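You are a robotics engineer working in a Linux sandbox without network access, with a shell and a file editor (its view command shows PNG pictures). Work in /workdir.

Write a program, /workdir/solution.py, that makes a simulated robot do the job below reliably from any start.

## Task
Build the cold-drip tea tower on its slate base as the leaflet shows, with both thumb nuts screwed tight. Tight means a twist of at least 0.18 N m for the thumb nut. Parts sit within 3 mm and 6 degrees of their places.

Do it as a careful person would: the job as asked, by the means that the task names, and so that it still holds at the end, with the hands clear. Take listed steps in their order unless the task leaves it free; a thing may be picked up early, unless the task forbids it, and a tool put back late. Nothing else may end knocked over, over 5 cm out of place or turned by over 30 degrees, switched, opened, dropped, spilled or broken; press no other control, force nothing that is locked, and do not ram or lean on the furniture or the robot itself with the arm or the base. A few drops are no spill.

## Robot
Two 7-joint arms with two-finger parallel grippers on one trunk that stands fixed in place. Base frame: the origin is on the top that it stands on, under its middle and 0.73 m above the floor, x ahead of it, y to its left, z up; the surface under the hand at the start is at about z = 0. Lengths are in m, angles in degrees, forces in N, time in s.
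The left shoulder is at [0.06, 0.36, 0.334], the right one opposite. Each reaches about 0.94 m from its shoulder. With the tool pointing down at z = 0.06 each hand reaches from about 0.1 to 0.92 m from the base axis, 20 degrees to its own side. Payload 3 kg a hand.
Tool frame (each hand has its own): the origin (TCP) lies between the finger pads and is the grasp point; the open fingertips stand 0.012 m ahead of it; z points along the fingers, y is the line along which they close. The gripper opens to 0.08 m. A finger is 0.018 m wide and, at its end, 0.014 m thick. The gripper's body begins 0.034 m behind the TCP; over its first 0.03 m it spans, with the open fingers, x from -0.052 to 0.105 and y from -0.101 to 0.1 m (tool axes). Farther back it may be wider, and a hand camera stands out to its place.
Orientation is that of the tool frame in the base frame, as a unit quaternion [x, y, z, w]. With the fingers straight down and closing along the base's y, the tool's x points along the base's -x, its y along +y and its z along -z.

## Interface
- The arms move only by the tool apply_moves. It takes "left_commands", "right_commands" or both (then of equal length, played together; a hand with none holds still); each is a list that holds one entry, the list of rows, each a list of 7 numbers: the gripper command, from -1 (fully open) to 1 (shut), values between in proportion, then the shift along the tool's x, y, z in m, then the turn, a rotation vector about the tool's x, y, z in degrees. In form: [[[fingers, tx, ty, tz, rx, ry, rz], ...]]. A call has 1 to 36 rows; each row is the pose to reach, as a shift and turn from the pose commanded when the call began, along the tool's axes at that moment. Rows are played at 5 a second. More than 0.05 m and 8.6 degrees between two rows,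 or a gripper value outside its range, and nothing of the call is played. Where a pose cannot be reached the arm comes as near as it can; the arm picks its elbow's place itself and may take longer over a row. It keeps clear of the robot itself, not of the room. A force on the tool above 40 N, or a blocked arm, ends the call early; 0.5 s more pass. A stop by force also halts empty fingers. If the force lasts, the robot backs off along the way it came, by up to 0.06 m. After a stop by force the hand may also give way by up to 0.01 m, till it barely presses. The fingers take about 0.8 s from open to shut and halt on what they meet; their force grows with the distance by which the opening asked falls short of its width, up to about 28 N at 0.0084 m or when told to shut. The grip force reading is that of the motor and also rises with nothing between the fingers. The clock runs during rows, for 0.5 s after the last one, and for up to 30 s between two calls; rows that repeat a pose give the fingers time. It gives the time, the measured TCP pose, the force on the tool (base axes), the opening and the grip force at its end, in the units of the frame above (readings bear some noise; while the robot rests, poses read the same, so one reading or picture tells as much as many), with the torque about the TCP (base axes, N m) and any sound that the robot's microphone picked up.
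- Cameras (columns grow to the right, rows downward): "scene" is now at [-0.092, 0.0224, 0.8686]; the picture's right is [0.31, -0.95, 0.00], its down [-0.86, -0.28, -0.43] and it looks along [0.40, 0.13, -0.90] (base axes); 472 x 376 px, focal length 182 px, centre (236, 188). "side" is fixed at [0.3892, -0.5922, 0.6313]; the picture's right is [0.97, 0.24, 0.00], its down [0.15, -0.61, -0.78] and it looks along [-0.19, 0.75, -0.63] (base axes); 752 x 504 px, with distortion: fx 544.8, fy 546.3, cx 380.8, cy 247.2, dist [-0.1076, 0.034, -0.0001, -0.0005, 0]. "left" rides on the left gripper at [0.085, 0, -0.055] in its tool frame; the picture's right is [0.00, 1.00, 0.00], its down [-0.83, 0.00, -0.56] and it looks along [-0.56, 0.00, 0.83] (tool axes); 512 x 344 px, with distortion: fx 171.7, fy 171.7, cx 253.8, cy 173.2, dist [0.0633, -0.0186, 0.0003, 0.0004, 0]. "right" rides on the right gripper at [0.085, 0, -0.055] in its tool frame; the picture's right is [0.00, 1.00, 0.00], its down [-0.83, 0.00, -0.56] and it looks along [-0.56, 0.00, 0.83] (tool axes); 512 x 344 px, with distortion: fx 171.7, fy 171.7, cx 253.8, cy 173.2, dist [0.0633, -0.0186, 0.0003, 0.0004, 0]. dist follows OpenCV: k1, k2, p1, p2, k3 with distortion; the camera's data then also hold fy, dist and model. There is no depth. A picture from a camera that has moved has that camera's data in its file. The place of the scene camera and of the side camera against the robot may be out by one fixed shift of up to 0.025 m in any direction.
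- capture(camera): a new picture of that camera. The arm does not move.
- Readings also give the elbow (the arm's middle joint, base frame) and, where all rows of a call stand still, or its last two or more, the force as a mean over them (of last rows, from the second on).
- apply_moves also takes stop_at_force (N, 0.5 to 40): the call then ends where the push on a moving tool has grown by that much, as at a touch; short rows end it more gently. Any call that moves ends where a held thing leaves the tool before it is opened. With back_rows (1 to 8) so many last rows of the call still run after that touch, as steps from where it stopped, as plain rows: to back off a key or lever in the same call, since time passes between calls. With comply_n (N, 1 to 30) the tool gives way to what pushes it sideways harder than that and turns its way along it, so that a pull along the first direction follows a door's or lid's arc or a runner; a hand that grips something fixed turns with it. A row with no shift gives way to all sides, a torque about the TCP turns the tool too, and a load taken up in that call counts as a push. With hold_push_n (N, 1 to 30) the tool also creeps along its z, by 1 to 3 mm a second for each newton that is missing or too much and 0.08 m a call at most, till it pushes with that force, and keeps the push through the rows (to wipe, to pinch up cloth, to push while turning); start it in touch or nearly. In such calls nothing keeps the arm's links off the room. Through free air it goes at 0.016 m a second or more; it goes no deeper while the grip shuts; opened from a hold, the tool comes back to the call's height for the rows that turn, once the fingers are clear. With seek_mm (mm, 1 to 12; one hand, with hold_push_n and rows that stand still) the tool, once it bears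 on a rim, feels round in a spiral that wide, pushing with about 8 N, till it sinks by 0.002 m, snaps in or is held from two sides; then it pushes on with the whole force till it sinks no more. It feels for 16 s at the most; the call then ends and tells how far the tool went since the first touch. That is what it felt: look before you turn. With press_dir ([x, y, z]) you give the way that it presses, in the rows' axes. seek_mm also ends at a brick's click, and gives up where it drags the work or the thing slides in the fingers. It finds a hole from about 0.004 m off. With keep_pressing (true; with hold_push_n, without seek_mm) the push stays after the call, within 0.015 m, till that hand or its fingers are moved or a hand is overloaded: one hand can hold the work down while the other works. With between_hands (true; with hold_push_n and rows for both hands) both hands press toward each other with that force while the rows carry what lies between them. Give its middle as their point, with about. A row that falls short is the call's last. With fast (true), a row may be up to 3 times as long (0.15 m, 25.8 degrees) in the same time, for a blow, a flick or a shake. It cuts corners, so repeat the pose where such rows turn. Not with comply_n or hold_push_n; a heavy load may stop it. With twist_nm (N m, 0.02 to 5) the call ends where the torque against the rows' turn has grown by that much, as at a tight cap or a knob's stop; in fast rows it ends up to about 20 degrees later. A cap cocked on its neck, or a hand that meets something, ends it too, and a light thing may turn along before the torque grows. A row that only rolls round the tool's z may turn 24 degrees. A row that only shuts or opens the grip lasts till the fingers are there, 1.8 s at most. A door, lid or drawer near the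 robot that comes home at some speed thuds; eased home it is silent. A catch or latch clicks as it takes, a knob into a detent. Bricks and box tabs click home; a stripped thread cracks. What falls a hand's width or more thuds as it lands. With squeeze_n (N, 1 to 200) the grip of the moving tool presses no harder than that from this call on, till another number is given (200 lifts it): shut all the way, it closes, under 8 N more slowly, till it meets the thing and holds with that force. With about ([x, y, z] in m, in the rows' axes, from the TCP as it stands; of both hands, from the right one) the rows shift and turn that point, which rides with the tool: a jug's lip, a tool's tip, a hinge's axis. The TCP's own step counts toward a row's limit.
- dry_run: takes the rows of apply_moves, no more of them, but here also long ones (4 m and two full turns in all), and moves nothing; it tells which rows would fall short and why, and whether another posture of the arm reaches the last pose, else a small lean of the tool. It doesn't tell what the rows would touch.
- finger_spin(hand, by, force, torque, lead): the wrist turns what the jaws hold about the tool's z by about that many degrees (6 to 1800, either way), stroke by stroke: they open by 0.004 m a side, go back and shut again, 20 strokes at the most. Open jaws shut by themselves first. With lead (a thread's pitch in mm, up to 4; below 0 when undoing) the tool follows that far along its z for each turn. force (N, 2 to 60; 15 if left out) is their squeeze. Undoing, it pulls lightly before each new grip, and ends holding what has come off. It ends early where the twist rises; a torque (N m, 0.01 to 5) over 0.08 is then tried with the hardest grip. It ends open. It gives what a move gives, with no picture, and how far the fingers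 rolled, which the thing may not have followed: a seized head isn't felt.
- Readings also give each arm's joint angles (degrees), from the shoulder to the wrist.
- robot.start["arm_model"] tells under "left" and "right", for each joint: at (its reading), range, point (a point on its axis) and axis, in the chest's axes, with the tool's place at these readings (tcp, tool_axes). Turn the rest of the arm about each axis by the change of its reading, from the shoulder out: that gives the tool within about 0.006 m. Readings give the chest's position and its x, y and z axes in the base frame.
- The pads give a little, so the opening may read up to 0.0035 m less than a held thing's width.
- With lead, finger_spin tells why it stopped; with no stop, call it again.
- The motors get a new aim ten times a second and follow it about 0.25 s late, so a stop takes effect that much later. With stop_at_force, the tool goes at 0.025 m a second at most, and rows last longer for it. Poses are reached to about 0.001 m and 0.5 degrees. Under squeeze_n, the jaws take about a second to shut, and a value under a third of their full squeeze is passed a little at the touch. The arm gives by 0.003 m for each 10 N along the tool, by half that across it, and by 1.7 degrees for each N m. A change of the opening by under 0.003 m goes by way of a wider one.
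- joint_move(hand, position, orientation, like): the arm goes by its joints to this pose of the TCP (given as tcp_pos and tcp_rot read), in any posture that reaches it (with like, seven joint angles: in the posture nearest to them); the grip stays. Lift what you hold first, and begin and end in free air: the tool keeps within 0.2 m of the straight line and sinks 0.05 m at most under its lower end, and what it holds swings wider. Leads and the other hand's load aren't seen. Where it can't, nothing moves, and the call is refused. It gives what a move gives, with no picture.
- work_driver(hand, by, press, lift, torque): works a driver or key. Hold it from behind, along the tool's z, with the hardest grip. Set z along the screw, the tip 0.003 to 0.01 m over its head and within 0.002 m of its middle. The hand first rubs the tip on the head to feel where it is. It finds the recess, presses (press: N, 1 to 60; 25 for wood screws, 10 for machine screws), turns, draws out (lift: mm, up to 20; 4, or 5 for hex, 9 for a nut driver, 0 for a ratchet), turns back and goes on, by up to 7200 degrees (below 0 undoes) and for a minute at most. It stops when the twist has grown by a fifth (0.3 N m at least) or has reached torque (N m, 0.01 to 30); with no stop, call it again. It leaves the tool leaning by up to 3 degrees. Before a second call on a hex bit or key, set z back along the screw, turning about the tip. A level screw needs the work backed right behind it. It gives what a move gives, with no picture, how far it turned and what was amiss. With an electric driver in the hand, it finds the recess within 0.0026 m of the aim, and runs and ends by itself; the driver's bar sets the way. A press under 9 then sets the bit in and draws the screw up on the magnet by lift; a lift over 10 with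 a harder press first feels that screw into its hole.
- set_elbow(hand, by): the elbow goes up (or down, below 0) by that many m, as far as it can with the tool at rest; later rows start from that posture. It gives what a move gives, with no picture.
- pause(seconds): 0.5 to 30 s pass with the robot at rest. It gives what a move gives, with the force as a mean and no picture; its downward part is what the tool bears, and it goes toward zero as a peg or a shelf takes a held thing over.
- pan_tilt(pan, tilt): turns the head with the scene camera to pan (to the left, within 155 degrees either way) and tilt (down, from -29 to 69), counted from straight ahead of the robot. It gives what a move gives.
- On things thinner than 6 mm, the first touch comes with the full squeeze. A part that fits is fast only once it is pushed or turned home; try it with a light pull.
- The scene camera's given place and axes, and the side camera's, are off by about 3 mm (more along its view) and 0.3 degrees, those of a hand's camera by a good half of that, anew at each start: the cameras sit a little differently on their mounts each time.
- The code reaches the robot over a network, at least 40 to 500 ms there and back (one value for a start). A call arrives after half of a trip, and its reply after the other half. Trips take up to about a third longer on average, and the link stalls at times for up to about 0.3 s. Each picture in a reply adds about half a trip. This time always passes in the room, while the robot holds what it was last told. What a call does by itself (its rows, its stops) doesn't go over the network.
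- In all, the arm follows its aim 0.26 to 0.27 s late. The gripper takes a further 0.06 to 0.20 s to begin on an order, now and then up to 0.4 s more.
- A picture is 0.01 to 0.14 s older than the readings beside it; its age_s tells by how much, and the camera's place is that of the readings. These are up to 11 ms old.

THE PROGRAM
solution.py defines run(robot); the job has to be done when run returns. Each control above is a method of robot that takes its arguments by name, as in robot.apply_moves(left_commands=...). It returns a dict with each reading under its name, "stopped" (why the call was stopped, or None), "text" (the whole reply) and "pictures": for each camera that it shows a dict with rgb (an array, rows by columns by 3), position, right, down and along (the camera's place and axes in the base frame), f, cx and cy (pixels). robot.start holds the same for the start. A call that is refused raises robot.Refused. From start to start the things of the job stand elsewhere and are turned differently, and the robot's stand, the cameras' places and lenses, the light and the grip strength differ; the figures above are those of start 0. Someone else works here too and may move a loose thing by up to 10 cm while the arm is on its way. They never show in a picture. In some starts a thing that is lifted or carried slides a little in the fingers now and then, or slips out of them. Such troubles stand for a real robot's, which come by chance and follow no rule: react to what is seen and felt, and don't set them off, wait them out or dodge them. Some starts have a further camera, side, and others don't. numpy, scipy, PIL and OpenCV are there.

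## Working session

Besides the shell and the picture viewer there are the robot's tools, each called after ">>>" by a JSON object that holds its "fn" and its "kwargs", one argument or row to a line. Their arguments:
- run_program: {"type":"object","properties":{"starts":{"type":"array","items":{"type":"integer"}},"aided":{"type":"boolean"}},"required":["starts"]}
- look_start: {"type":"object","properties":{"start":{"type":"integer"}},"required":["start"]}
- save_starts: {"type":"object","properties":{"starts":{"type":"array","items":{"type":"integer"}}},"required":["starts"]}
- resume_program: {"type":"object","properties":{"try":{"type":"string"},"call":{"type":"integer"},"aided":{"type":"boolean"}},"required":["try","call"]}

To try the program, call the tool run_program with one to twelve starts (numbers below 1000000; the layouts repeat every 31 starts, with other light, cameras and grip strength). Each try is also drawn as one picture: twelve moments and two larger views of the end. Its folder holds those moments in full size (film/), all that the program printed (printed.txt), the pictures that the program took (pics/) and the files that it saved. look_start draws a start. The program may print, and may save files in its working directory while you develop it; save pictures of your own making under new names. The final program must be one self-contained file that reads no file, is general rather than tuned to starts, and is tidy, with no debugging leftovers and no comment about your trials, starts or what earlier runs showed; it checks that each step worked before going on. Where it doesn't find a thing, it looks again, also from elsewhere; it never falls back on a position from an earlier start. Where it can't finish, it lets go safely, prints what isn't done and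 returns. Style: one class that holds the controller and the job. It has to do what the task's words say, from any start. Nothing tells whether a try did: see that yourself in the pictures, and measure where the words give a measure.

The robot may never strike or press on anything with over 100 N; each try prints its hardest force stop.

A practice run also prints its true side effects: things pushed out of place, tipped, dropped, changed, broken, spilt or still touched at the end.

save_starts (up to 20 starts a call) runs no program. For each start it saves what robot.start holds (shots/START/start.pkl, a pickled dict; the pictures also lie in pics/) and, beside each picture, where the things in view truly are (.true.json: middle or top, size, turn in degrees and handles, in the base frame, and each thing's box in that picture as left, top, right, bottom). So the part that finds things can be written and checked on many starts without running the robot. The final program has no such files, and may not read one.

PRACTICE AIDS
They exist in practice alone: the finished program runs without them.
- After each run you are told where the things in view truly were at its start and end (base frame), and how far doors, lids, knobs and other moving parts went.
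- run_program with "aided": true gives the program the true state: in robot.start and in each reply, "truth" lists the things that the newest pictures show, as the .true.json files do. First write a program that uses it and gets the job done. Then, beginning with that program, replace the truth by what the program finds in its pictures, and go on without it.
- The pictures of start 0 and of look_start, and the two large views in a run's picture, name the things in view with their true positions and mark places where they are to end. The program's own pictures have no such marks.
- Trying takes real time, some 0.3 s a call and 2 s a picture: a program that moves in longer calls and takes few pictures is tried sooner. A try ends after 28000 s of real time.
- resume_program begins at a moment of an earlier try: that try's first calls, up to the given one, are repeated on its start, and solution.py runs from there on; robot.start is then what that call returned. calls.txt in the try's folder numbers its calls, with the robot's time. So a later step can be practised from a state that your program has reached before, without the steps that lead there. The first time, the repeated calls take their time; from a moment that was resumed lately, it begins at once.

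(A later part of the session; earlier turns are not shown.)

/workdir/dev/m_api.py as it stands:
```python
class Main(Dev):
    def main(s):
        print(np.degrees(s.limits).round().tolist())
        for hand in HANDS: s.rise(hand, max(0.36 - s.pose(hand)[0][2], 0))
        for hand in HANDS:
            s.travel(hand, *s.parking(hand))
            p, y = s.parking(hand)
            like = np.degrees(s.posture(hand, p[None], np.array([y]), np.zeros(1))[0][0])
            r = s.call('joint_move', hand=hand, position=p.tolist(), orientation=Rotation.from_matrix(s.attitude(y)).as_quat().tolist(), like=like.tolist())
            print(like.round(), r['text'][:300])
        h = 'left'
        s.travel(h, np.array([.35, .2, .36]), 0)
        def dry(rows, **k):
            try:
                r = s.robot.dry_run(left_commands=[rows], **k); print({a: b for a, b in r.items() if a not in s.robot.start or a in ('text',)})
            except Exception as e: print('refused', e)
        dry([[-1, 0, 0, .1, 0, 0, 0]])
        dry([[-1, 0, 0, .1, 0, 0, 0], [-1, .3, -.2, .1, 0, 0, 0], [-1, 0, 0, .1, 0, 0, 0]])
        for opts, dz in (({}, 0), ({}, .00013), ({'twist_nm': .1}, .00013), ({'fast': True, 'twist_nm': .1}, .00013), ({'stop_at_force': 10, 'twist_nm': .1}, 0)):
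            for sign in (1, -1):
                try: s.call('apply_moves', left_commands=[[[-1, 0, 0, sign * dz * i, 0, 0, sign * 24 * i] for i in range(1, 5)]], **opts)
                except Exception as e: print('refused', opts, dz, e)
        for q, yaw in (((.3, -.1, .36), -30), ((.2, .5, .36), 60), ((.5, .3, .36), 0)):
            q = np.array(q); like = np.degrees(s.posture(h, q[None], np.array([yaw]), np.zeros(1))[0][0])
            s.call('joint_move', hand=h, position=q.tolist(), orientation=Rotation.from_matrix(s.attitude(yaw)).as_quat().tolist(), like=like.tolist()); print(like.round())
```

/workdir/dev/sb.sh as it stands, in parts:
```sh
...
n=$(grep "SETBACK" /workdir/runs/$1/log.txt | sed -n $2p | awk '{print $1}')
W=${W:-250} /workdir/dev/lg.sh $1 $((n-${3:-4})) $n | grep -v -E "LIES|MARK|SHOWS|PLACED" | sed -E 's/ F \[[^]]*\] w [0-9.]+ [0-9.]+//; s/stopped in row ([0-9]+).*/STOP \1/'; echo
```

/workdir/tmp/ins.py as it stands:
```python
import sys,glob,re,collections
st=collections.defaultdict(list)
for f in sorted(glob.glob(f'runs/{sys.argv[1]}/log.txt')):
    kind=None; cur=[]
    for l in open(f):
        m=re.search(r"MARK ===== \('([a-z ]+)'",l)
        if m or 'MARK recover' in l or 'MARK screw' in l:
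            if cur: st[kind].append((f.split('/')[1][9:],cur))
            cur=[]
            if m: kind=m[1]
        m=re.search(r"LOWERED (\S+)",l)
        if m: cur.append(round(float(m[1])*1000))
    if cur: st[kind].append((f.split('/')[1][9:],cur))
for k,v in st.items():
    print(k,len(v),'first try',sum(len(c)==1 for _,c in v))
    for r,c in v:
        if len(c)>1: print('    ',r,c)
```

>>> {"fn": "run_program", "kwargs": {
  "starts": [120,106,117,123,119,114,103,93,100,99,115,121],
  "aided": true
}}

```text
start 120: the program ran to its end; ended at 1811 s after 805 calls; force stops 0; side effects: none; picture: runs/040_start120/film.png
truly, at the start (base frame, m): slate base middle [0.264, 0.238, 0.07], turned 172.0 degrees; carafe middle [0.212, 0.5, 0.04], turned -94.0 degrees; pillar middle [0.214, 0.398, 0.045], turned 5.0 degrees; pillar middle [0.466, 0.197, 0.045], turned 65.0 degrees; yoke middle [0.417, 0.438, 0.007], turned -86.0 degrees; leaf chamber middle [0.272, 0.592, 0.034], turned 179.0 degrees; filter middle [0.318, 0.036, 0.039], turned -98.0 degrees; drip valve middle [0.475, -0.053, 0.02], turned 87.0 degrees; water globe middle [0.456, 0.033, 0.037], turned 81.0 degrees; globe lid middle [0.357, -0.193, 0.014], turned -150.0 degrees; thumb nut middle [0.336, 0.429, 0.011], turned -26.0 degrees; thumb nut middle [0.228, 0.037, 0.011], turned 73.0 degrees; leaflet middle [0.64, 0.19, 0.133], turned -93.0 degrees
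truly, at the end (base frame, m): slate base middle [0.262, 0.239, 0.07], turned 172.0 degrees; carafe middle [0.262, 0.24, 0.06], turned 124.0 degrees; pillar middle [0.193, 0.249, 0.065], turned 41.0 degrees; pillar middle [0.331, 0.23, 0.065], turned 7.0 degrees; yoke middle [0.262, 0.239, 0.117], turned 172.0 degrees; leaf chamber middle [0.262, 0.24, 0.138], turned 90.0 degrees; filter middle [0.262, 0.241, 0.148], turned -88.0 degrees; drip valve middle [0.261, 0.24, 0.184], turned -93.0 degrees; water globe middle [0.261, 0.239, 0.231], turned 110.0 degrees; globe lid middle [0.262, 0.24, 0.274], turned -96.0 degrees; thumb nut middle [0.331, 0.23, 0.134], turned -96.0 degrees; thumb nut middle [0.192, 0.248, 0.134], turned -22.0 degrees
Setback: the yoke did not go in
Setback: the lid slipped out of the fingers
The tower is built and both thumb nuts are tight.
built 11 cpu 44

start 106: the program ran to its end; ended at 1546 s after 596 calls; force stops 0; side effects: none; picture: runs/040_start106/film.png
truly, at the start (base frame, m): slate base middle [0.29, 0.198, 0.07], turned -84.0 degrees; carafe middle [0.365, 0.375, 0.04], turned -61.0 degrees; pillar middle [0.096, 0.167, 0.045], turned 81.0 degrees; pillar middle [0.493, 0.143, 0.045], turned 130.0 degrees; yoke middle [0.484, 0.388, 0.007], turned -93.0 degrees; leaf chamber middle [0.19, 0.561, 0.034], turned 34.0 degrees; filter middle [0.458, 0.206, 0.039], turned -156.0 degrees; drip valve middle [0.325, 0.009, 0.02], turned 35.0 degrees; water globe middle [0.463, -0.131, 0.037], turned -23.0 degrees; globe lid middle [0.245, -0.144, 0.014], turned 39.0 degrees; thumb nut middle [0.229, 0.462, 0.011], turned -33.0 degrees; thumb nut middle [0.191, -0.048, 0.011], turned 43.0 degrees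; leaflet middle [0.644, 0.187, 0.133], turned -91.0 degrees
truly, at the end (base frame, m): slate base middle [0.29, 0.197, 0.07], turned -86.0 degrees; carafe middle [0.291, 0.198, 0.06], turned -74.0 degrees; pillar middle [0.285, 0.267, 0.065], turned 49.0 degrees; pillar middle [0.295, 0.127, 0.065], turned -104.0 degrees; yoke middle [0.291, 0.197, 0.117], turned 94.0 degrees; leaf chamber middle [0.291, 0.198, 0.138], turned 16.0 degrees; filter middle [0.29, 0.197, 0.148], turned -142.0 degrees; drip valve middle [0.291, 0.197, 0.184], turned 30.0 degrees; water globe middle [0.291, 0.198, 0.231], turned 8.0 degrees; globe lid middle [0.292, 0.197, 0.274], turned 74.0 degrees; thumb nut middle [0.286, 0.267, 0.134], turned -102.0 degrees; thumb nut middle [0.295, 0.127, 0.134], turned -155.0 degrees
Setback: the thumb nut slipped out of the fingers
The tower is built and both thumb nuts are tight.
built 11 cpu 43

start 117: the program ran to its end; ended at 1961 s after 839 calls; force stops 0; side effects: none; picture: runs/040_start117/film.png
truly, at the start (base frame, m): slate base middle [0.258, 0.078, 0.07], turned -9.0 degrees; carafe middle [0.246, 0.215, 0.04], turned 76.0 degrees; pillar middle [0.49, 0.217, 0.045], turned -15.0 degrees; pillar middle [0.406, 0.14, 0.045], turned 12.0 degrees; yoke middle [0.383, 0.379, 0.007], turned 149.0 degrees; leaf chamber middle [0.063, 0.201, 0.034], turned 127.0 degrees; filter middle [0.448, -0.168, 0.039], turned -145.0 degrees; drip valve middle [0.256, -0.17, 0.02], turned -145.0 degrees; water globe middle [0.402, -0.054, 0.037], turned 6.0 degrees; globe lid middle [0.483, 0.151, 0.014], turned -13.0 degrees; thumb nut middle [0.177, 0.394, 0.011], turned 94.0 degrees; thumb nut middle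 [0.303, -0.038, 0.011], turned 114.0 degrees; leaflet middle [0.649, 0.063, 0.133], turned -89.0 degrees
truly, at the end (base frame, m): slate base middle [0.257, 0.076, 0.07], turned -12.0 degrees; carafe middle [0.257, 0.077, 0.06], turned 14.0 degrees; pillar middle [0.188, 0.091, 0.065], turned -57.0 degrees; pillar middle [0.326, 0.063, 0.065], turned -87.0 degrees; yoke middle [0.258, 0.077, 0.117], turned 168.0 degrees; leaf chamber middle [0.257, 0.077, 0.138], turned 16.0 degrees; filter middle [0.257, 0.077, 0.148], turned -126.0 degrees; drip valve middle [0.257, 0.077, 0.184], turned 92.0 degrees; water globe middle [0.256, 0.077, 0.231], turned 7.0 degrees; globe lid middle [0.255, 0.077, 0.274], turned -55.0 degrees; thumb nut middle [0.188, 0.091, 0.134], turned -85.0 degrees; thumb nut middle [0.325, 0.062, 0.134], turned 24.0 degrees
Setback: the yoke did not go in
Setback: the thumb nut slipped out of the fingers
Setback: the thumb nut slipped out of the fingers
The tower is built and both thumb nuts are tight.
built 11 cpu 41

start 123: the program ran to its end; ended at 2139 s after 924 calls; force stops 0; side effects: none; picture: runs/040_start123/film.png
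truly, at the start (base frame, m): slate base middle [0.242, 0.077, 0.07], turned 6.0 degrees; carafe middle [0.284, 0.343, 0.04], turned 154.0 degrees; pillar middle [0.261, 0.185, 0.045], turned 38.0 degrees; pillar middle [0.186, -0.068, 0.045], turned 24.0 degrees; yoke middle [0.437, 0.326, 0.007], turned -75.0 degrees; leaf chamber middle [0.227, 0.471, 0.034], turned -82.0 degrees; filter middle [0.48, 0.144, 0.039], turned -142.0 degrees; drip valve middle [0.357, -0.258, 0.02], turned -5.0 degrees; water globe middle [0.458, -0.172, 0.037], turned 88.0 degrees; globe lid middle [0.46, -0.061, 0.014], turned 164.0 degrees; thumb nut middle [0.057, 0.229, 0.011], turned -169.0 degrees; thumb nut middle [0.341, -0.069, 0.011], turned 165.0 degrees; leaflet middle [0.632, 0.11, 0.133], turned -90.0 degrees
truly, at the end (base frame, m): slate base middle [0.241, 0.075, 0.07], turned 4.0 degrees; carafe middle [0.242, 0.076, 0.06], turned 67.0 degrees; pillar middle [0.312, 0.079, 0.065], turned -42.0 degrees; pillar middle [0.171, 0.07, 0.065], turned -19.0 degrees; yoke middle [0.242, 0.075, 0.117], turned -177.0 degrees; leaf chamber middle [0.241, 0.075, 0.138], turned -98.0 degrees; filter middle [0.24, 0.075, 0.148], turned -100.0 degrees; drip valve middle [0.242, 0.075, 0.184], turned -12.0 degrees; water globe middle [0.241, 0.074, 0.231], turned 120.0 degrees; globe lid middle [0.241, 0.074, 0.274], turned -132.0 degrees; thumb nut middle [0.171, 0.07, 0.134], turned -139.0 degrees; thumb nut middle [0.311, 0.079, 0.134], turned -144.0 degrees
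Setback: the yoke did not go in
Setback: the thumb nut was in the fingers' way
Setback: the left hand did not get through
Setback: the thumb nut slipped out of the fingers
The tower is built and both thumb nuts are tight.
built 11 cpu 65

start 119: the program ran to its end; ended at 1232 s after 492 calls; force stops 0; side effects: none; picture: runs/040_start119/film.png
truly, at the start (base frame, m): slate base middle [0.304, 0.088, 0.07], turned -94.0 degrees; carafe middle [0.471, 0.147, 0.04], turned -64.0 degrees; pillar middle [0.176, 0.393, 0.045], turned -97.0 degrees; pillar middle [0.429, -0.185, 0.045], turned -129.0 degrees; yoke middle [0.46, 0.365, 0.007], turned -88.0 degrees; leaf chamber middle [0.355, 0.361, 0.034], turned -171.0 degrees; filter middle [0.182, 0.181, 0.039], turned 26.0 degrees; drip valve middle [0.311, -0.275, 0.02], turned -124.0 degrees; water globe middle [0.14, 0.022, 0.037], turned -30.0 degrees; globe lid middle [0.321, -0.08, 0.014], turned 178.0 degrees; thumb nut middle [0.197, 0.325, 0.011], turned 17.0 degrees; thumb nut middle [0.096, -0.22, 0.011], turned 124.0 degrees; leaflet middle [0.652, 0.084, 0.133], turned -90.0 degrees
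truly, at the end (base frame, m): slate base middle [0.303, 0.088, 0.07], turned -97.0 degrees; carafe middle [0.303, 0.089, 0.06], turned -81.0 degrees; pillar middle [0.311, 0.158, 0.065], turned -1.0 degrees; pillar middle [0.295, 0.019, 0.065], turned -82.0 degrees; yoke middle [0.303, 0.089, 0.117], turned -97.0 degrees; leaf chamber middle [0.303, 0.088, 0.138], turned -175.0 degrees; filter middle [0.304, 0.088, 0.148], turned 99.0 degrees; drip valve middle [0.303, 0.089, 0.184], turned -101.0 degrees; water globe middle [0.303, 0.089, 0.231], turned -147.0 degrees; globe lid middle [0.303, 0.089, 0.274], turned 141.0 degrees; thumb nut middle [0.311, 0.158, 0.134], turned -110.0 degrees; thumb nut middle [0.295, 0.019, 0.134], turned 88.0 degrees
The tower is built and both thumb nuts are tight.
built 11 cpu 33

start 114: the program ran to its end; ended at 1444 s after 650 calls; force stops 0; side effects: none; picture: runs/040_start114/film.png
truly, at the start (base frame, m): slate base middle [0.237, -0.038, 0.07], turned -4.0 degrees; carafe middle [0.346, 0.32, 0.04], turned 3.0 degrees; pillar middle [0.331, 0.189, 0.045], turned 34.0 degrees; pillar middle [0.498, -0.355, 0.045], turned 30.0 degrees; yoke middle [0.461, 0.171, 0.007], turned -99.0 degrees; leaf chamber middle [0.185, 0.106, 0.034], turned 78.0 degrees; filter middle [0.417, -0.292, 0.039], turned 90.0 degrees; drip valve middle [0.174, -0.276, 0.02], turned -161.0 degrees; water globe middle [0.168, -0.182, 0.037], turned -102.0 degrees; globe lid middle [0.47, -0.022, 0.014], turned 171.0 degrees; thumb nut middle [0.264, 0.325, 0.011], turned -161.0 degrees; thumb nut middle [0.421, -0.162, 0.011], turned -151.0 degrees; leaflet middle [0.633, 0.0, 0.133], turned -89.0 degrees
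truly, at the end (base frame, m): slate base middle [0.236, -0.037, 0.07], turned -6.0 degrees; carafe middle [0.236, -0.038, 0.06], turned 67.0 degrees; pillar middle [0.167, -0.028, 0.065], turned 60.0 degrees; pillar middle [0.307, -0.044, 0.065], turned 22.0 degrees; yoke middle [0.237, -0.037, 0.117], turned 173.0 degrees; leaf chamber middle [0.236, -0.037, 0.138], turned -148.0 degrees; filter middle [0.236, -0.037, 0.148], turned 82.0 degrees; drip valve middle [0.235, -0.037, 0.184], turned 173.0 degrees; water globe middle [0.236, -0.036, 0.231], turned -18.0 degrees; globe lid middle [0.236, -0.037, 0.274], turned 115.0 degrees; thumb nut middle [0.306, -0.044, 0.134], turned 66.0 degrees; thumb nut middle [0.167, -0.029, 0.134], turned -4.0 degrees
Setback: the thumb nut did not go in
The tower is built and both thumb nuts are tight.
built 11 cpu 35

start 103: the program ran to its end; ended at 1351 s after 489 calls; force stops 0; side effects: none; picture: runs/040_start103/film.png
truly, at the start (base frame, m): slate base middle [0.215, 0.076, 0.07], turned 108.0 degrees; carafe middle [0.21, 0.345, 0.04], turned 107.0 degrees; pillar middle [0.272, -0.074, 0.045], turned -137.0 degrees; pillar middle [0.225, -0.137, 0.045], turned -34.0 degrees; yoke middle [0.427, 0.197, 0.007], turned -90.0 degrees; leaf chamber middle [-0.012, 0.197, 0.034], turned -91.0 degrees; filter middle [0.206, -0.244, 0.039], turned -90.0 degrees; drip valve middle [0.416, 0.048, 0.02], turned 18.0 degrees; water globe middle [0.356, -0.228, 0.037], turned -61.0 degrees; globe lid middle [0.089, -0.171, 0.014], turned 56.0 degrees; thumb nut middle [0.313, 0.255, 0.011], turned 108.0 degrees; thumb nut middle [0.442, -0.092, 0.011], turned -22.0 degrees; leaflet middle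 [0.594, -0.062, 0.133], turned -88.0 degrees
truly, at the end (base frame, m): slate base middle [0.214, 0.074, 0.07], turned 104.0 degrees; carafe middle [0.215, 0.074, 0.06], turned 91.0 degrees; pillar middle [0.231, 0.006, 0.065], turned -97.0 degrees; pillar middle [0.196, 0.142, 0.065], turned 21.0 degrees; yoke middle [0.215, 0.075, 0.117], turned -76.0 degrees; leaf chamber middle [0.214, 0.075, 0.138], turned -86.0 degrees; filter middle [0.214, 0.074, 0.148], turned -156.0 degrees; drip valve middle [0.214, 0.075, 0.184], turned 63.0 degrees; water globe middle [0.214, 0.076, 0.231], turned -71.0 degrees; globe lid middle [0.214, 0.076, 0.274], turned -40.0 degrees; thumb nut middle [0.197, 0.142, 0.134], turned 93.0 degrees; thumb nut middle [0.231, 0.007, 0.134], turned 25.0 degrees
The tower is built and both thumb nuts are tight.
built 11 cpu 44

start 93: the program ran to its end; ended at 1592 s after 640 calls; force stops 0; side effects: none; picture: runs/040_start93/film.png
truly, at the start (base frame, m): slate base middle [0.312, 0.151, 0.07], turned 3.0 degrees; carafe middle [0.395, 0.427, 0.04], turned 48.0 degrees; pillar middle [0.485, 0.234, 0.045], turned -172.0 degrees; pillar middle [0.32, -0.097, 0.045], turned 85.0 degrees; yoke middle [0.407, 0.312, 0.007], turned -3.0 degrees; leaf chamber middle [0.209, 0.353, 0.034], turned 102.0 degrees; filter middle [0.097, 0.07, 0.039], turned 20.0 degrees; drip valve middle [0.319, -0.002, 0.02], turned 145.0 degrees; water globe middle [0.475, 0.122, 0.037], turned -102.0 degrees; globe lid middle [0.432, -0.155, 0.014], turned 94.0 degrees; thumb nut middle [0.155, 0.198, 0.011], turned 64.0 degrees; thumb nut middle [0.18, -0.154, 0.011], turned -154.0 degrees; leaflet middle [0.645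, 0.164, 0.133], turned -92.0 degrees
truly, at the end (base frame, m): slate base middle [0.312, 0.15, 0.07], turned 3.0 degrees; carafe middle [0.312, 0.151, 0.06], turned 2.0 degrees; pillar middle [0.242, 0.146, 0.065], turned -161.0 degrees; pillar middle [0.382, 0.155, 0.065], turned 45.0 degrees; yoke middle [0.312, 0.15, 0.117], turned 3.0 degrees; leaf chamber middle [0.312, 0.15, 0.138], turned 97.0 degrees; filter middle [0.312, 0.15, 0.148], turned 53.0 degrees; drip valve middle [0.312, 0.15, 0.184], turned 158.0 degrees; water globe middle [0.313, 0.15, 0.231], turned 172.0 degrees; globe lid middle [0.312, 0.149, 0.274], turned 127.0 degrees; thumb nut middle [0.242, 0.146, 0.134], turned 131.0 degrees; thumb nut middle [0.382, 0.155, 0.134], turned -130.0 degrees
Setback: the yoke did not go in
The tower is built and both thumb nuts are tight.
built 11 cpu 33

start 100: the program ran to its end; ended at 2733 s after 1001 calls; force stops 0; side effects: none; picture: runs/040_start100/film.png
truly, at the start (base frame, m): slate base middle [0.325, -0.02, 0.07], turned -90.0 degrees; carafe middle [0.17, -0.063, 0.04], turned 81.0 degrees; pillar middle [0.111, 0.167, 0.045], turned -163.0 degrees; pillar middle [0.324, -0.372, 0.045], turned 36.0 degrees; yoke middle [0.402, 0.163, 0.007], turned -16.0 degrees; leaf chamber middle [0.189, 0.381, 0.034], turned -71.0 degrees; filter middle [0.217, -0.154, 0.039], turned -65.0 degrees; drip valve middle [0.466, -0.212, 0.02], turned -27.0 degrees; water globe middle [0.448, 0.014, 0.037], turned -71.0 degrees; globe lid middle [0.105, -0.235, 0.014], turned -83.0 degrees; thumb nut middle [0.239, 0.136, 0.011], turned 71.0 degrees; thumb nut middle [0.24, -0.217, 0.011], turned 177.0 degrees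; leaflet middle [0.631, -0.064, 0.133], turned -87.0 degrees
truly, at the end (base frame, m): slate base middle [0.324, -0.019, 0.07], turned -92.0 degrees; carafe middle [0.324, -0.018, 0.06], turned 99.0 degrees; pillar middle [0.327, 0.051, 0.065], turned 73.0 degrees; pillar middle [0.322, -0.088, 0.065], turned 43.0 degrees; yoke middle [0.324, -0.018, 0.117], turned 88.0 degrees; leaf chamber middle [0.325, -0.019, 0.138], turned -142.0 degrees; filter middle [0.325, -0.02, 0.148], turned -17.0 degrees; drip valve middle [0.325, -0.018, 0.184], turned -59.0 degrees; water globe middle [0.325, -0.018, 0.231], turned 27.0 degrees; globe lid middle [0.325, -0.018, 0.274], turned 24.0 degrees; thumb nut middle [0.326, 0.051, 0.134], turned 25.0 degrees; thumb nut middle [0.322, -0.089, 0.134], turned 126.0 degrees
Setback: the pillar slipped out of the fingers
Setback: the pillar slipped out of the fingers
Setback: the pillar slipped out of the fingers
Setback: the pillar is not where it seemed to be
Setback: the pillar slipped out of the fingers
Setback: the pillar slipped out of the fingers
Setback: the pillar slipped out of the fingers
Setback: the pillar slipped out of the fingers
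The tower is built and both thumb nuts are tight.
built 11 cpu 63

start 99: the program ran to its end; ended at 1174 s after 452 calls; force stops 0; side effects: none; picture: runs/040_start99/film.png
truly, at the start (base frame, m): slate base middle [0.344, -0.033, 0.07], turned -84.0 degrees; carafe middle [0.204, 0.111, 0.04], turned -142.0 degrees; pillar middle [0.443, 0.109, 0.045], turned -139.0 degrees; pillar middle [0.14, -0.172, 0.045], turned 99.0 degrees; yoke middle [0.364, 0.269, 0.007], turned -56.0 degrees; leaf chamber middle [0.217, 0.289, 0.034], turned -110.0 degrees; filter middle [0.343, -0.204, 0.039], turned 91.0 degrees; drip valve middle [0.473, -0.074, 0.02], turned 42.0 degrees; water globe middle [0.409, -0.327, 0.037], turned 83.0 degrees; globe lid middle [0.054, -0.197, 0.014], turned -32.0 degrees; thumb nut middle [0.21, -0.069, 0.011], turned -180.0 degrees; thumb nut middle [0.11, -0.012, 0.011], turned -53.0 degrees; leaflet middle [0.64, -0.01, 0.133], turned -87.0 degrees
truly, at the end (base frame, m): slate base middle [0.342, -0.034, 0.07], turned -86.0 degrees; carafe middle [0.341, -0.034, 0.06], turned -168.0 degrees; pillar middle [0.337, 0.036, 0.065], turned -114.0 degrees; pillar middle [0.347, -0.103, 0.065], turned 107.0 degrees; yoke middle [0.343, -0.033, 0.117], turned -86.0 degrees; leaf chamber middle [0.342, -0.034, 0.138], turned 164.0 degrees; filter middle [0.342, -0.035, 0.148], turned -82.0 degrees; drip valve middle [0.342, -0.033, 0.184], turned 56.0 degrees; water globe middle [0.342, -0.033, 0.231], turned 88.0 degrees; globe lid middle [0.342, -0.033, 0.274], turned 74.0 degrees; thumb nut middle [0.347, -0.103, 0.134], turned 88.0 degrees; thumb nut middle [0.337, 0.036, 0.134], turned 136.0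 degrees
The tower is built and both thumb nuts are tight.
built 11 cpu 29

start 115: the program ran to its end; ended at 1717 s after 703 calls; force stops 0; side effects: none; picture: runs/040_start115/film.png
truly, at the start (base frame, m): slate base middle [0.215, 0.12, 0.07], turned -139.0 degrees; carafe middle [0.221, 0.483, 0.04], turned 154.0 degrees; pillar middle [0.322, 0.333, 0.045], turned 120.0 degrees; pillar middle [0.421, -0.162, 0.045], turned -150.0 degrees; yoke middle [0.429, 0.278, 0.007], turned -77.0 degrees; leaf chamber middle [0.199, 0.34, 0.034], turned -89.0 degrees; filter middle [0.192, -0.214, 0.039], turned -165.0 degrees; drip valve middle [0.453, 0.042, 0.02], turned 88.0 degrees; water globe middle [0.341, -0.146, 0.037], turned 112.0 degrees; globe lid middle [0.363, -0.283, 0.014], turned 140.0 degrees; thumb nut middle [0.138, 0.492, 0.011], turned 151.0 degrees; thumb nut middle [0.521, -0.114, 0.011], turned -51.0 degrees; leaflet middle [0.616, 0.148, 0.133], turned -89.0 degrees
truly, at the end (base frame, m): slate base middle [0.215, 0.117, 0.07], turned -140.0 degrees; carafe middle [0.215, 0.118, 0.06], turned -176.0 degrees; pillar middle [0.16, 0.073, 0.065], turned 85.0 degrees; pillar middle [0.268, 0.162, 0.065], turned -95.0 degrees; yoke middle [0.214, 0.118, 0.117], turned -141.0 degrees; leaf chamber middle [0.215, 0.117, 0.138], turned -57.0 degrees; filter middle [0.215, 0.117, 0.148], turned 126.0 degrees; drip valve middle [0.214, 0.117, 0.184], turned -34.0 degrees; water globe middle [0.214, 0.117, 0.231], turned 122.0 degrees; globe lid middle [0.215, 0.117, 0.274], turned 126.0 degrees; thumb nut middle [0.269, 0.162, 0.134], turned 99.0 degrees; thumb nut middle [0.161, 0.073, 0.134], turned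 88.0 degrees
Setback: the thumb nut slipped out of the fingers
Setback: the drip valve slipped out of the fingers
Setback: the drip valve slipped out of the fingers
The tower is built and both thumb nuts are tight.
built 11 cpu 41

start 121: the program ran to its end; ended at 1320 s after 555 calls; force stops 0; side effects: none; picture: runs/040_start121/film.png
truly, at the start (base frame, m): slate base middle [0.322, 0.175, 0.07], turned -89.0 degrees; pillar middle [0.192, 0.205, 0.045], turned 147.0 degrees; pillar middle [0.372, 0.348, 0.045], turned -179.0 degrees; yoke middle [0.473, 0.428, 0.007], turned -84.0 degrees; leaf chamber middle [0.36, 0.529, 0.034], turned -55.0 degrees; filter middle [0.129, 0.112, 0.039], turned -97.0 degrees; drip valve middle [0.462, 0.096, 0.02], turned 169.0 degrees; water globe middle [0.22, -0.004, 0.037], turned 59.0 degrees; globe lid middle [0.415, -0.045, 0.014], turned -76.0 degrees; thumb nut middle [0.437, 0.207, 0.011], turned 3.0 degrees; thumb nut middle [0.332, -0.052, 0.011], turned 14.0 degrees; leaflet middle [0.645, 0.165, 0.133], turned -89.0 degrees
truly, at the end (base frame, m): slate base middle [0.323, 0.174, 0.07], turned -90.0 degrees; carafe middle [0.324, 0.175, 0.06], turned 162.0 degrees; pillar middle [0.324, 0.104, 0.065], turned 100.0 degrees; pillar middle [0.323, 0.244, 0.065], turned 165.0 degrees; yoke middle [0.324, 0.175, 0.117], turned 90.0 degrees; leaf chamber middle [0.324, 0.175, 0.138], turned -137.0 degrees; filter middle [0.325, 0.174, 0.148], turned -114.0 degrees; drip valve middle [0.324, 0.174, 0.184], turned -160.0 degrees; water globe middle [0.323, 0.174, 0.231], turned 49.0 degrees; globe lid middle [0.323, 0.174, 0.274], turned -56.0 degrees; thumb nut middle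 [0.323, 0.104, 0.134], turned -124.0 degrees; thumb nut middle [0.323, 0.244, 0.134], turned -93.0 degrees
Setback: the leaf chamber slipped out of the fingers
The tower is built and both thumb nuts are tight.
built 11 cpu 46
```

```bash
cd /workdir && python3 tmp/ins.py '040_*'; for r in 120 117 123 93; do echo == $r; awk '/===== ..yoke/{f=1} /===== ..thumb/{f=0} f' runs/040_start$r/log.txt | grep -E "PLAN|LOWERED|HOLD|SETB|BASE " | sed -E 's/^ *([0-9]+) +[0-9.]+/\1/; s/, /,/g; s/ z \[0.0,0.139\] tilt 0//' | head -${N:-14} | cut -c1-130; done
```

```text
carafe 12 first try 12
pillar 24 first try 22
     103 [117, 117, 0]
     120 [119, 119, 0]
yoke 16 first try 7
     100 [28, 12, 29, 29, 27, 28, 29, 0]
     114 [30, 28, 29, 28, 0]
     117 [20, 29, 29, 29, 28, 14, 28, 29, 29, 29, 29, 29, 29, 29, 28, 29, 29, 29, 29, 30, 29, 29, 29, 29, 29, 29]
     117 [28, 0]
     120 [29, 26, 29, 28, 29, 29, 26, 28, 29, 22, 28, 28, 29, 29, 29, 30, 29, 29, 29, 29, 29, 29, 29, 29, 29, 28, 29]
     120 [28, 27, 29, 0]
     123 [29, 28, 29, 28, 29, 30, 29, 29, 28, 29, 29, 29, 29, 29, 28, 28, 19, 29, 22, 22, 27, 22, 24, 29, 29, 28, 29, 29, 29, 29, 29, 29, 29, 29, 30, 30, 30]
     93 [28, 29, 29, 29, 13, 30, 30, 29, 26, 29, 29, 29, 28, 30, 30, 30, 29, 30, 29, 29, 29, 29, 29, 30, 30]
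     93 [28, 29, 28, 30, 0]
thumb nut 25 first try 15
     100 [7, 1]
     103 [6, 7, 0]
     114 [7, 7, 6, 6, 6, 7, 6, 8, 7, 8, 7, 7, 8, 8, 8, 8, 7, 8, 8, 8, 8]
     115 [6, 8, 1]
     119 [6, 6, 8, 0]
     120 [8, 8, 8, 1]
     121 [7, 8, 7, 7, 7, 8, 1]
     121 [6, 8, 0]
     123 [7, 8, 7, 0]
     123 [7, 0]
leaf chamber 12 first try 5
     100 [18, 19, 19, 17, 0]
     115 [20, 18, 15, 0]
     117 [20, 18, 20, 20, 18, 19, 20, 0]
     119 [18, 18, 19, 18, 0]
     121 [17, -2]
     123 [13, 18, 0]
     99 [18, 0]
filter 12 first try 12
drip valve 12 first try 12
water globe 12 first try 11
     106 [4, -1]
lid 12 first try 12
== 120
194 PLAN left lean 35 yaws -20.0 160.0 relay None at [416.5,439.8] 0
214 BASE [0.2627,0.2381,172.003] err [-1.3,0.1] 0.0
214 HOLD yoke met 0.94 change [-1.2,-0.8,-0.2] [0.3,0.8,0.2] err [-0.0,1.2,-0.1] tilt 0
217 BASE [0.2624,0.2379,172.0402] err [-1.6,-0.1] 0.0
217 HOLD yoke met 0.95 change [0.1,-0.1,0.1] [0.1,-0.1,0.0] err [-0.4,0.8,-0.1] tilt 1
219 LOWERED 0.0289 [0. 0. 0.]
222 BASE [0.2624,0.238,172.1039] err [-1.6,-0.0] 0.1
222 HOLD yoke met 0.92 change [0.0,0.0,0.0] [0.1,0.2,0.0] err [-0.8,0.2,-0.2] tilt 1
224 LOWERED 0.0263 [ 0.9716 -0.5157  0.    ]
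227 BASE [0.2623,0.238,172.0029] err [-1.7,-0.0] 0.0
227 HOLD yoke met 0.91 change [-0.1,0.0,-0.3] [0.0,-0.2,-0.1] err [-0.0,0.9,-0.4] tilt 1
229 LOWERED 0.0292 [-0.9722  0.5147  0.    ]
232 BASE [0.2623,0.2381,172.058] err [-1.7,0.1] 0.1
232 HOLD yoke met 0.92 change [0.1,0.3,0.3] [0.9,0.5,0.1] err [-0.6,0.0,-1.4] tilt 1
== 117
133 PLAN right lean 0 yaws 180.0 180.0 relay None at [383.0,378.5] 0
147 BASE [0.2573,0.0789,170.6059] err [-0.7,0.9] -0.4
147 HOLD yoke met 0.73 change [0.4,-0.3,-0.2] [0.2,0.0,0.1] err [-0.2,0.2,0.2] tilt 0
150 BASE [0.2571,0.0787,170.5938] err [-0.9,0.7] -0.4
150 HOLD yoke met 0.70 change [0.1,0.2,0.4] [0.3,0.1,-0.1] err [-0.9,0.8,-0.2] tilt 0
152 LOWERED 0.0205 [0. 0. 0.]
153 HOLD yoke met 0.74 change [-0.3,-0.0,-0.4] [-0.1,-0.2,0.1] err [-1.3,0.6,0.5] tilt 0
156 BASE [0.2573,0.0786,170.6316] err [-0.7,0.6] -0.4
156 HOLD yoke met 0.73 change [-0.0,0.1,0.3] [0.1,0.1,0.1] err [-0.2,0.1,0.0] tilt 1
158 LOWERED 0.0289 [0.9186 0.6827 0.    ]
161 BASE [0.2572,0.079,170.632] err [-0.8,1.0] -0.4
161 HOLD yoke met 0.72 change [0.1,-0.1,0.1] [-0.1,-0.0,-0.1] err [-0.4,0.2,0.3] tilt 1
163 LOWERED 0.0294 [-1.2519  1.0415  0.    ]
166 BASE [0.2573,0.0789,170.5962] err [-0.7,0.9] -0.4
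== 123
132 PLAN right lean 0 yaws 0.0 0.0 relay None at [439.6,326.2] 0
146 BASE [0.2424,0.076,5.8858] err [0.4,-1.0] -0.1
146 HOLD yoke met 0.52 change [0.8,0.0,-0.3] [-0.3,0.0,-0.0] err [-0.4,-1.1,-0.0] tilt 0
149 BASE [0.2429,0.0762,5.8388] err [0.9,-0.8] -0.2
149 HOLD yoke met 0.48 change [1.1,0.4,-0.1] [-0.2,-0.2,-0.0] err [-0.2,-0.8,0.5] tilt 0
151 LOWERED 0.029 [0. 0. 0.]
154 BASE [0.2428,0.076,5.7974] err [0.8,-1.0] -0.2
154 HOLD yoke met 0.49 change [1.5,-0.1,-0.1] [-0.3,0.1,-0.0] err [0.1,-0.3,-0.2] tilt 0
156 LOWERED 0.0284 [1.0943 0.1119 0.    ]
159 BASE [0.2427,0.076,5.8194] err [0.7,-1.0] -0.2
159 HOLD yoke met 0.44 change [1.0,0.0,-0.3] [-0.2,-0.0,-0.1] err [0.2,-1.2,0.3] tilt 0
161 LOWERED 0.0286 [-1.0944 -0.1111  0.    ]
164 BASE [0.2427,0.0761,5.864] err [0.7,-0.9] -0.1
164 HOLD yoke met 0.49 change [1.1,0.1,0.2] [-0.1,0.1,-0.1] err [0.3,-1.4,-0.2] tilt 0
== 93
136 PLAN right lean 0 yaws 20.0 20.0 relay None at [407.7,311.3] 0
150 BASE [0.3128,0.1508,3.7876] err [0.8,-0.2] 0.8
150 HOLD yoke met 0.64 change [-0.1,-0.1,0.4] [-0.1,0.2,-0.0] err [0.4,-0.7,0.4] tilt 0
153 BASE [0.3128,0.1508,3.936] err [0.8,-0.2] 0.9
153 HOLD yoke met 0.68 change [-0.2,0.1,-0.2] [0.1,0.1,-0.1] err [0.2,-1.4,1.0] tilt 0
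155 LOWERED 0.0279 [0. 0. 0.]
158 BASE [0.3129,0.151,3.8965] err [0.9,-0.0] 0.9
158 HOLD yoke met 0.67 change [0.4,-0.2,0.6] [-0.2,-1.6,-0.0] err [-0.2,-0.9,-0.3] tilt 2
160 LOWERED 0.0286 [1.0054 0.4463 0.    ]
163 BASE [0.3129,0.151,3.9599] err [0.9,0.0] 1.0
163 HOLD yoke met 0.62 change [-0.4,0.1,0.1] [-0.1,0.0,-0.1] err [0.1,-0.6,0.4] tilt 0
165 LOWERED 0.0287 [-1.0057 -0.4456  0.    ]
168 BASE [0.3135,0.15,3.1552] err [1.5,-1.0] 0.2
168 HOLD yoke met 0.70 change [0.1,-0.3,0.3] [0.1,0.0,0.0] err [-0.5,-0.9,0.7] tilt 0
```

```bash
cd /workdir && python3 tmp/ins.py '03[06]_*' | sed -n '/^yoke/,/^thumb/p'; f(){ grep -E " (l|r) [0-9]+r |LOWERED|HOLD" runs/$1/log.txt | awk -v a=$2 -v b=$3 '$1>=a && $1<=b' | sed -E "s/^ *([0-9]+) +[0-9.]+ +/\1 /; s/'stop_at_force'/saf/; s/, /,/g; s/ w [0-9.]+ [0-9.]+ q \[[^]]*\]//; s/stopped in row ([0-9]+).*/STOP \1/" | cut -c1-150; echo; }; f 040_start117 150 154; grep -n "LOWERED 0.01[0-9]" runs/040_start{117,93,100,123}/log.txt | head
```

```text
yoke 22 first try 16
     39 [24, 29, 0]
     55 [28, 0]
     60 [28, 0]
     72 [28, 29, 28, 0]
     84 [28, 28, 29, 29, 28, 28, 29, 29, 29, 29, 28, 29, 28, 29, 29, 29, 25, 28, 29, 0]
     90 [27, 28, 29, 30, 27, 0]
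thumb nut 40 first try 22
150 HOLD yoke met 0.70 change [0.1,0.2,0.4] [0.3,0.1,-0.1] err [-0.9,0.8,-0.2] tilt 0
151 r 1r  p [253.5,47.0,159.6] [-9.1,0.2] F [-0.2,-0.4,-0.6] T [-0.03,0.01,0.0]  
152 r 8r {saf: 2} p [252.7,48.1,144.1] [-9.1,0.2] F [0.3,0.5,-0.9] T [0.03,0.01,-0.03] STOP 8
152 LOWERED 0.0205 [0. 0. 0.]
153 HOLD yoke met 0.74 change [-0.3,-0.0,-0.4] [-0.1,-0.2,0.1] err [-1.3,0.6,0.5] tilt 0
154 r 2r  p [252.3,48.0,161.3] [-9.1,0.2] F [1.3,-0.2,-0.6] T [-0.01,-0.02,0.02]  

runs/040_start117/log.txt:399: 181  365.6 LOWERED 0.014 [ 0.1471 -0.3044  0.5   ]
runs/040_start117/log.txt:1486: 686 1656.1 LOWERED 0.0198 [0. 0. 0.]
runs/040_start117/log.txt:1499: 691 1661.6 LOWERED 0.0176 [1.0462 0.3398 0.    ]
runs/040_start117/log.txt:1512: 696 1667.1 LOWERED 0.0199 [-1.046  -0.3405  0.    ]
runs/040_start117/log.txt:1525: 701 1672.3 LOWERED 0.0197 [-0.1544  0.4755  0.5   ]
runs/040_start117/log.txt:1538: 706 1677.7 LOWERED 0.0181 [ 0.1544 -0.4756 -0.5   ]
runs/040_start117/log.txt:1551: 711 1683.3 LOWERED 0.0186 [ 0.8148 -0.8922  0.5   ]
runs/040_start117/log.txt:1564: 716 1688.4 LOWERED 0.0198 [-0.8149  0.8921 -0.5   ]
runs/040_start93/log.txt:389: 178  408.2 LOWERED 0.0129 [ 0.1966 -0.4597 -0.5   ]
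runs/040_start100/log.txt:1317: 659 1780.4 LOWERED 0.0124 [-0.0102  1.1     0.    ]
```

```bash
cd /workdir && cat > dev/f.sh <<'E'
#!/bin/bash
grep -E " (l|r) [0-9]+r |LOWERED|HOLD|SLID|SETB" /workdir/runs/$1/log.txt | awk -v a=$2 -v b=$3 '$1>=a && $1<=b' | sed -E "s/^ *([0-9]+) +[0-9.]+ +/\1 /; s/'stop_at_force'/saf/; s/, /,/g; s/ q \[[^]]*\]//; s/stopped in row ([0-9]+).*/STOP \1/" | cut -c1-150; echo
E
chmod +x dev/f.sh; dev/f.sh 040_start117 176 182; dev/f.sh 040_start93 173 179; dev/f.sh 040_start100 654 660; grep LOWERED runs/040_start123/log.txt | sed -n 4,41p | awk '{printf "%s %.0f %s %s %s %s| ", $1,$4*1000,$5,$6,$7,$8}'
```

```text
176 HOLD yoke met 0.73 change [0.1,-0.2,0.2] [-0.0,-0.1,-0.0] err [-0.3,0.3,-0.0] tilt 1
177 r 1r  p [252.7,47.2,162.1] [-9.1,-0.2] F [0.0,-0.3,0.2] T [-0.01,-0.03,0.0] w 0.0141 28.9  
178 r 8r {saf: 2} p [253.1,48.0,145.8] [-9.1,-0.2] F [0.6,0.3,-0.4] T [-0.06,0.04,-0.01] w 0.0141 29.2  
179 r 4r {saf: 10} p [253.1,48.3,137.9] [-9.1,-0.2] F [0.7,-0.4,-0.2] T [-0.01,0.01,0.03] w 0.0141 29.1 STOP 4
180 r 11r {saf: 4} p [253.0,48.3,137.9] [-9.1,-0.2] F [0.1,0.5,1.2] T [0.05,0.15,0.06] w 0.0141 28.9 STOP 3
181 r 10r {saf: 4} p [253.1,48.1,137.9] [-9.1,-0.2] F [0.2,0.1,1.1] T [0.01,0.06,-0.01] w 0.0141 29.0 STOP 2
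181 LOWERED 0.014 [ 0.1471 -0.3044  0.5   ]
182 HOLD yoke met 0.71 change [0.0,0.3,-0.5] [-0.1,-0.1,0.0] err [-0.7,0.6,0.0] tilt 0

173 HOLD yoke met 0.62 change [0.1,0.2,-0.2] [-0.0,-0.1,-0.1] err [0.2,-0.9,1.1] tilt 0
174 r 1r  p [300.1,180.3,158.7] [25.0,1.2] F [-0.2,-0.4,-0.3] T [0.01,0.02,0.01] w 0.0139 31.7  
175 r 8r {saf: 2} p [300.1,180.3,144.8] [24.8,1.2] F [-0.7,0.0,0.0] T [-0.01,-0.01,-0.04] w 0.0139 32.1  
176 r 4r {saf: 10} p [300.2,180.2,136.6] [24.8,1.3] F [-0.7,-0.7,0.3] T [0.01,0.02,0.0] w 0.014 32.3 STOP 4
177 r 10r {saf: 4} p [300.2,180.1,136.5] [24.8,1.2] F [-0.3,-0.4,0.0] T [0.02,-0.01,-0.07] w 0.014 32.4 STOP 3
178 r 10r {saf: 4} p [300.1,180.0,136.1] [25.0,1.2] F [0.4,-1.4,-0.6] T [0.01,0.01,-0.03] w 0.014 31.9 STOP 3
178 LOWERED 0.0129 [ 0.1966 -0.4597 -0.5   ]
179 HOLD yoke met 0.68 change [0.1,0.0,0.4] [-0.2,-0.8,-0.1] err [0.2,-0.6,-0.1] tilt 1

654 HOLD yoke met 0.83 change [-0.2,0.0,-5.2] [-0.1,0.1,1.1] err [0.3,0.1,5.6] tilt 0
655 r 1r  p [293.2,-17.6,166.7] [87.7,-0.0] F [0.4,-0.5,-1.1] T [0.03,0.01,0.02] w 0.0139 23.6  
656 r 8r {saf: 2} p [293.8,-17.9,151.2] [87.6,0.2] F [-0.6,0.0,-0.1] T [-0.01,0.01,-0.11] w 0.0139 24.2  
657 r 4r {saf: 10} p [294.0,-18.0,142.2] [87.6,0.1] F [-1.9,-1.9,-0.1] T [-0.02,0.05,-0.1] w 0.014 24.4 STOP 4
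658 r 10r {saf: 4} p [293.9,-18.0,141.7] [87.6,-0.0] F [-1.4,-0.6,0.3] T [0.0,0.02,-0.08] w 0.014 23.8 STOP 3
659 r 10r {saf: 4} p [293.9,-18.1,141.6] [87.6,0.2] F [-0.1,-0.2,0.5] T [-0.05,0.01,-0.04] w 0.0139 24.3 STOP 2
659 LOWERED 0.0124 [-0.0102  1.1     0.    ]
660 HOLD yoke met 0.76 change [0.3,0.5,1.7] [2.4,0.0,-0.1] err [-0.2,0.5,-1.6] tilt 3

151 29 [0. 0. 0.] | 156 28 [1.0943 0.1119 0. ]| 161 29 [-1.0944 -0.1111 0. ]| 166 28 [-0.0507 0.4974 0.5 ]| 171 29 [ 0.0511 -0.4974 -0.5| 176 30 [ 0.6092 -1.0435 0.5| 181 29 [-0.6097 1.0432 -0.5 ]| 186 29 [2.1383 0.7196 0. ]| 191 28 [-2.1381 -0.7201 0. ]| 196 29 [-0.8731 -1.2952 0.5 ]| 201 29 [ 0.8719 1.296 -0.5| 206 29 [ 2.2798 -0.6726 -0.5| 211 29 [-2.2812 0.6679 0.5 ]| 216 29 [3.2833 0.3317 0. ]| 221 28 [-3.2827 -0.3373 0. ]| 226 28 [-0.2249 2.1885 1. ]| 234 19 [ 0.2249 -2.1885 -1.| 240 29 [ 1.3657 -2.1392 -1.| 248 22 [-0.8228 -2.3638 -1. ]| 256 22 [ 0.2199 -1.7532 -0.5| 261 27 [ 0.3226 -2.7479 -1.5| 266 22 [ 0.8808 -3.2939 -0.5| 271 24 [-0.3387 -1.2075 -1.5 ]| 279 29 [ 2.4088 -1.5288 -1.| 284 29 [-1.8656 -2.9741 -1. ]| 289 28 [-0.5991 -3.5476 -0.5 ]| 294 29 [ 1.1441 -0.9551 -1.5| 299 29 [ 2.5523 -2.9193 -1.5| 304 29 [-2.0099 -1.5827 -0.5 ]| 309 29 [ 3.5539 -1.9124 -1.| 314 29 [-3.0112 -2.5898 -1. ]| 319 29 [ 0.0446 -0.0623 0.| 324 29 [ 0.4938 -4.4393 -2.| 329 29 [ 1.638 0.1015 -1.| 334 30 [-1.0966 -4.6019 -1. ]| 339 30 [ 2.0867 -4.2765 -1.| 344 30 [-1.5466 -0.2269 -1. ]| 426 -0 [0. 0. 0.] | 
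```

```bash
cd /workdir && n=$(grep SETBACK runs/040_start114/log.txt | awk '{print $1}'); echo $n; grep -E "PLAN" runs/040_start114/log.txt | cut -c1-100 | sed -n 5,7p; awk -v n=$n '$1>n-125 && $1<=n' runs/040_start114/log.txt | grep -E "LOWERED|HOLD|BASE |SLID" | sed -E 's/^ *([0-9]+) +[0-9.]+/\1/; s/, /,/g; s/ z \[0.0,0.139\] tilt 0//; s/change \[[^]]*\] \[[^]]*\]//; s/BASE \[[^]]*\]/BASE/' | head -24; dev/f.sh 040_start114 $((n-104)) $((n-96))
```

```text
336
 188  398.8 PLAN left lean 0 yaws 130.0 330.0 relay None at [421.0, -160.9] 0
 381  686.5 PLAN left lean 0 yaws 130.0 320.0 relay None at [419.9, -161.2] 0
 452  949.9 PLAN right lean 0 yaws 150.0 60.0 relay None at [263.9, 323.5] 0
212 BASE err [1.0,-1.2] -0.3
212 HOLD thumb nut met 0.30  err [-0.5,-0.3,0.1] tilt 0
215 LOWERED 0.0073 [0. 0. 0.]
218 BASE err [1.1,-1.0] -0.3
218 HOLD thumb nut met 0.39  err [-0.0,0.1,-0.1] tilt 2
221 LOWERED 0.0066 [ 0.9082 -0.6206  0.    ]
224 BASE err [1.2,-0.8] -0.3
224 HOLD thumb nut met 0.43  err [-0.4,0.4,-0.2] tilt 3
227 LOWERED 0.0061 [-0.9091  0.6193  0.    ]
230 BASE err [0.8,-0.9] -0.3
230 HOLD thumb nut met 0.38  err [-0.6,0.1,0.2] tilt 3
233 LOWERED 0.0059 [0.2818 0.413  0.5   ]
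236 BASE err [1.0,-1.0] -0.2
236 HOLD thumb nut met 0.36  err [0.0,0.1,-0.1] tilt 3
239 LOWERED 0.0061 [-0.282  -0.4129 -0.5   ]
242 BASE err [0.6,-0.8] -0.3
242 HOLD thumb nut met 0.36  err [-0.8,-0.1,-0.3] tilt 3
245 LOWERED 0.0072 [-0.2054 -1.1907  0.5   ]
248 BASE err [0.8,-1.4] -0.3
248 HOLD thumb nut met 0.28  err [-0.7,0.5,-0.2] tilt 4
251 LOWERED 0.006 [ 0.206   1.1906 -0.5   ]
254 BASE err [0.8,-0.9] -0.3
254 HOLD thumb nut met 0.39  err [-0.4,-0.1,0.5] tilt 3
257 LOWERED 0.0075 [ 2.0989 -0.8274  0.    ]
232 l 11r {saf: 4} p [167.1,-33.4,153.3] [-34.6,-0.3] F [0.4,-0.1,-0.4] T [-0.02,0.03,0.0] w 0.0262 34.0 STOP 7
233 l 6r {saf: 4} p [167.0,-33.3,153.2] [-34.6,-0.1] F [-0.4,0.9,0.0] T [0.02,0.01,0.03] w 0.0262 34.1 STOP 2
233 LOWERED 0.0059 [0.2818 0.413  0.5   ]
234 l 1r  p [168.6,-33.5,162.6] [-34.6,-0.1] F [0.7,0.6,-1.5] T [0.02,0.01,0.0] w 0.0262 33.7  
235 l 1r  p [168.5,-33.5,163.7] [-34.6,-0.3] F [-0.4,0.1,-0.4] T [0.02,-0.04,0.02] w 0.0262 33.8  
236 HOLD thumb nut met 0.36 change [0.4,-0.4,0.0] [-0.0,-0.1,-0.0] err [0.0,0.1,-0.1] tilt 3
237 l 1r  p [168.5,-33.5,163.3] [-34.6,-0.3] F [-0.1,0.6,-1.8] T [-0.01,0.02,-0.02] w 0.0262 34.5  
238 l 11r {saf: 4} p [168.1,-33.4,153.9] [-34.6,-0.1] F [-0.5,0.0,-0.5] T [-0.01,0.0,-0.04] w 0.0262 34.5 STOP 6
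239 l 7r {saf: 4} p [167.9,-32.9,153.4] [-34.6,-0.1] F [-0.9,0.6,-0.6] T [0.03,0.0,0.02] w 0.0262 34.0 STOP 3
239 LOWERED 0.0061 [-0.282  -0.4129 -0.5   ]
240 l 1r  p [167.8,-32.8,162.8] [-34.6,-0.1] F [0.2,0.1,-0.9] T [-0.02,-0.03,0.02] w 0.0262 34.0  
```

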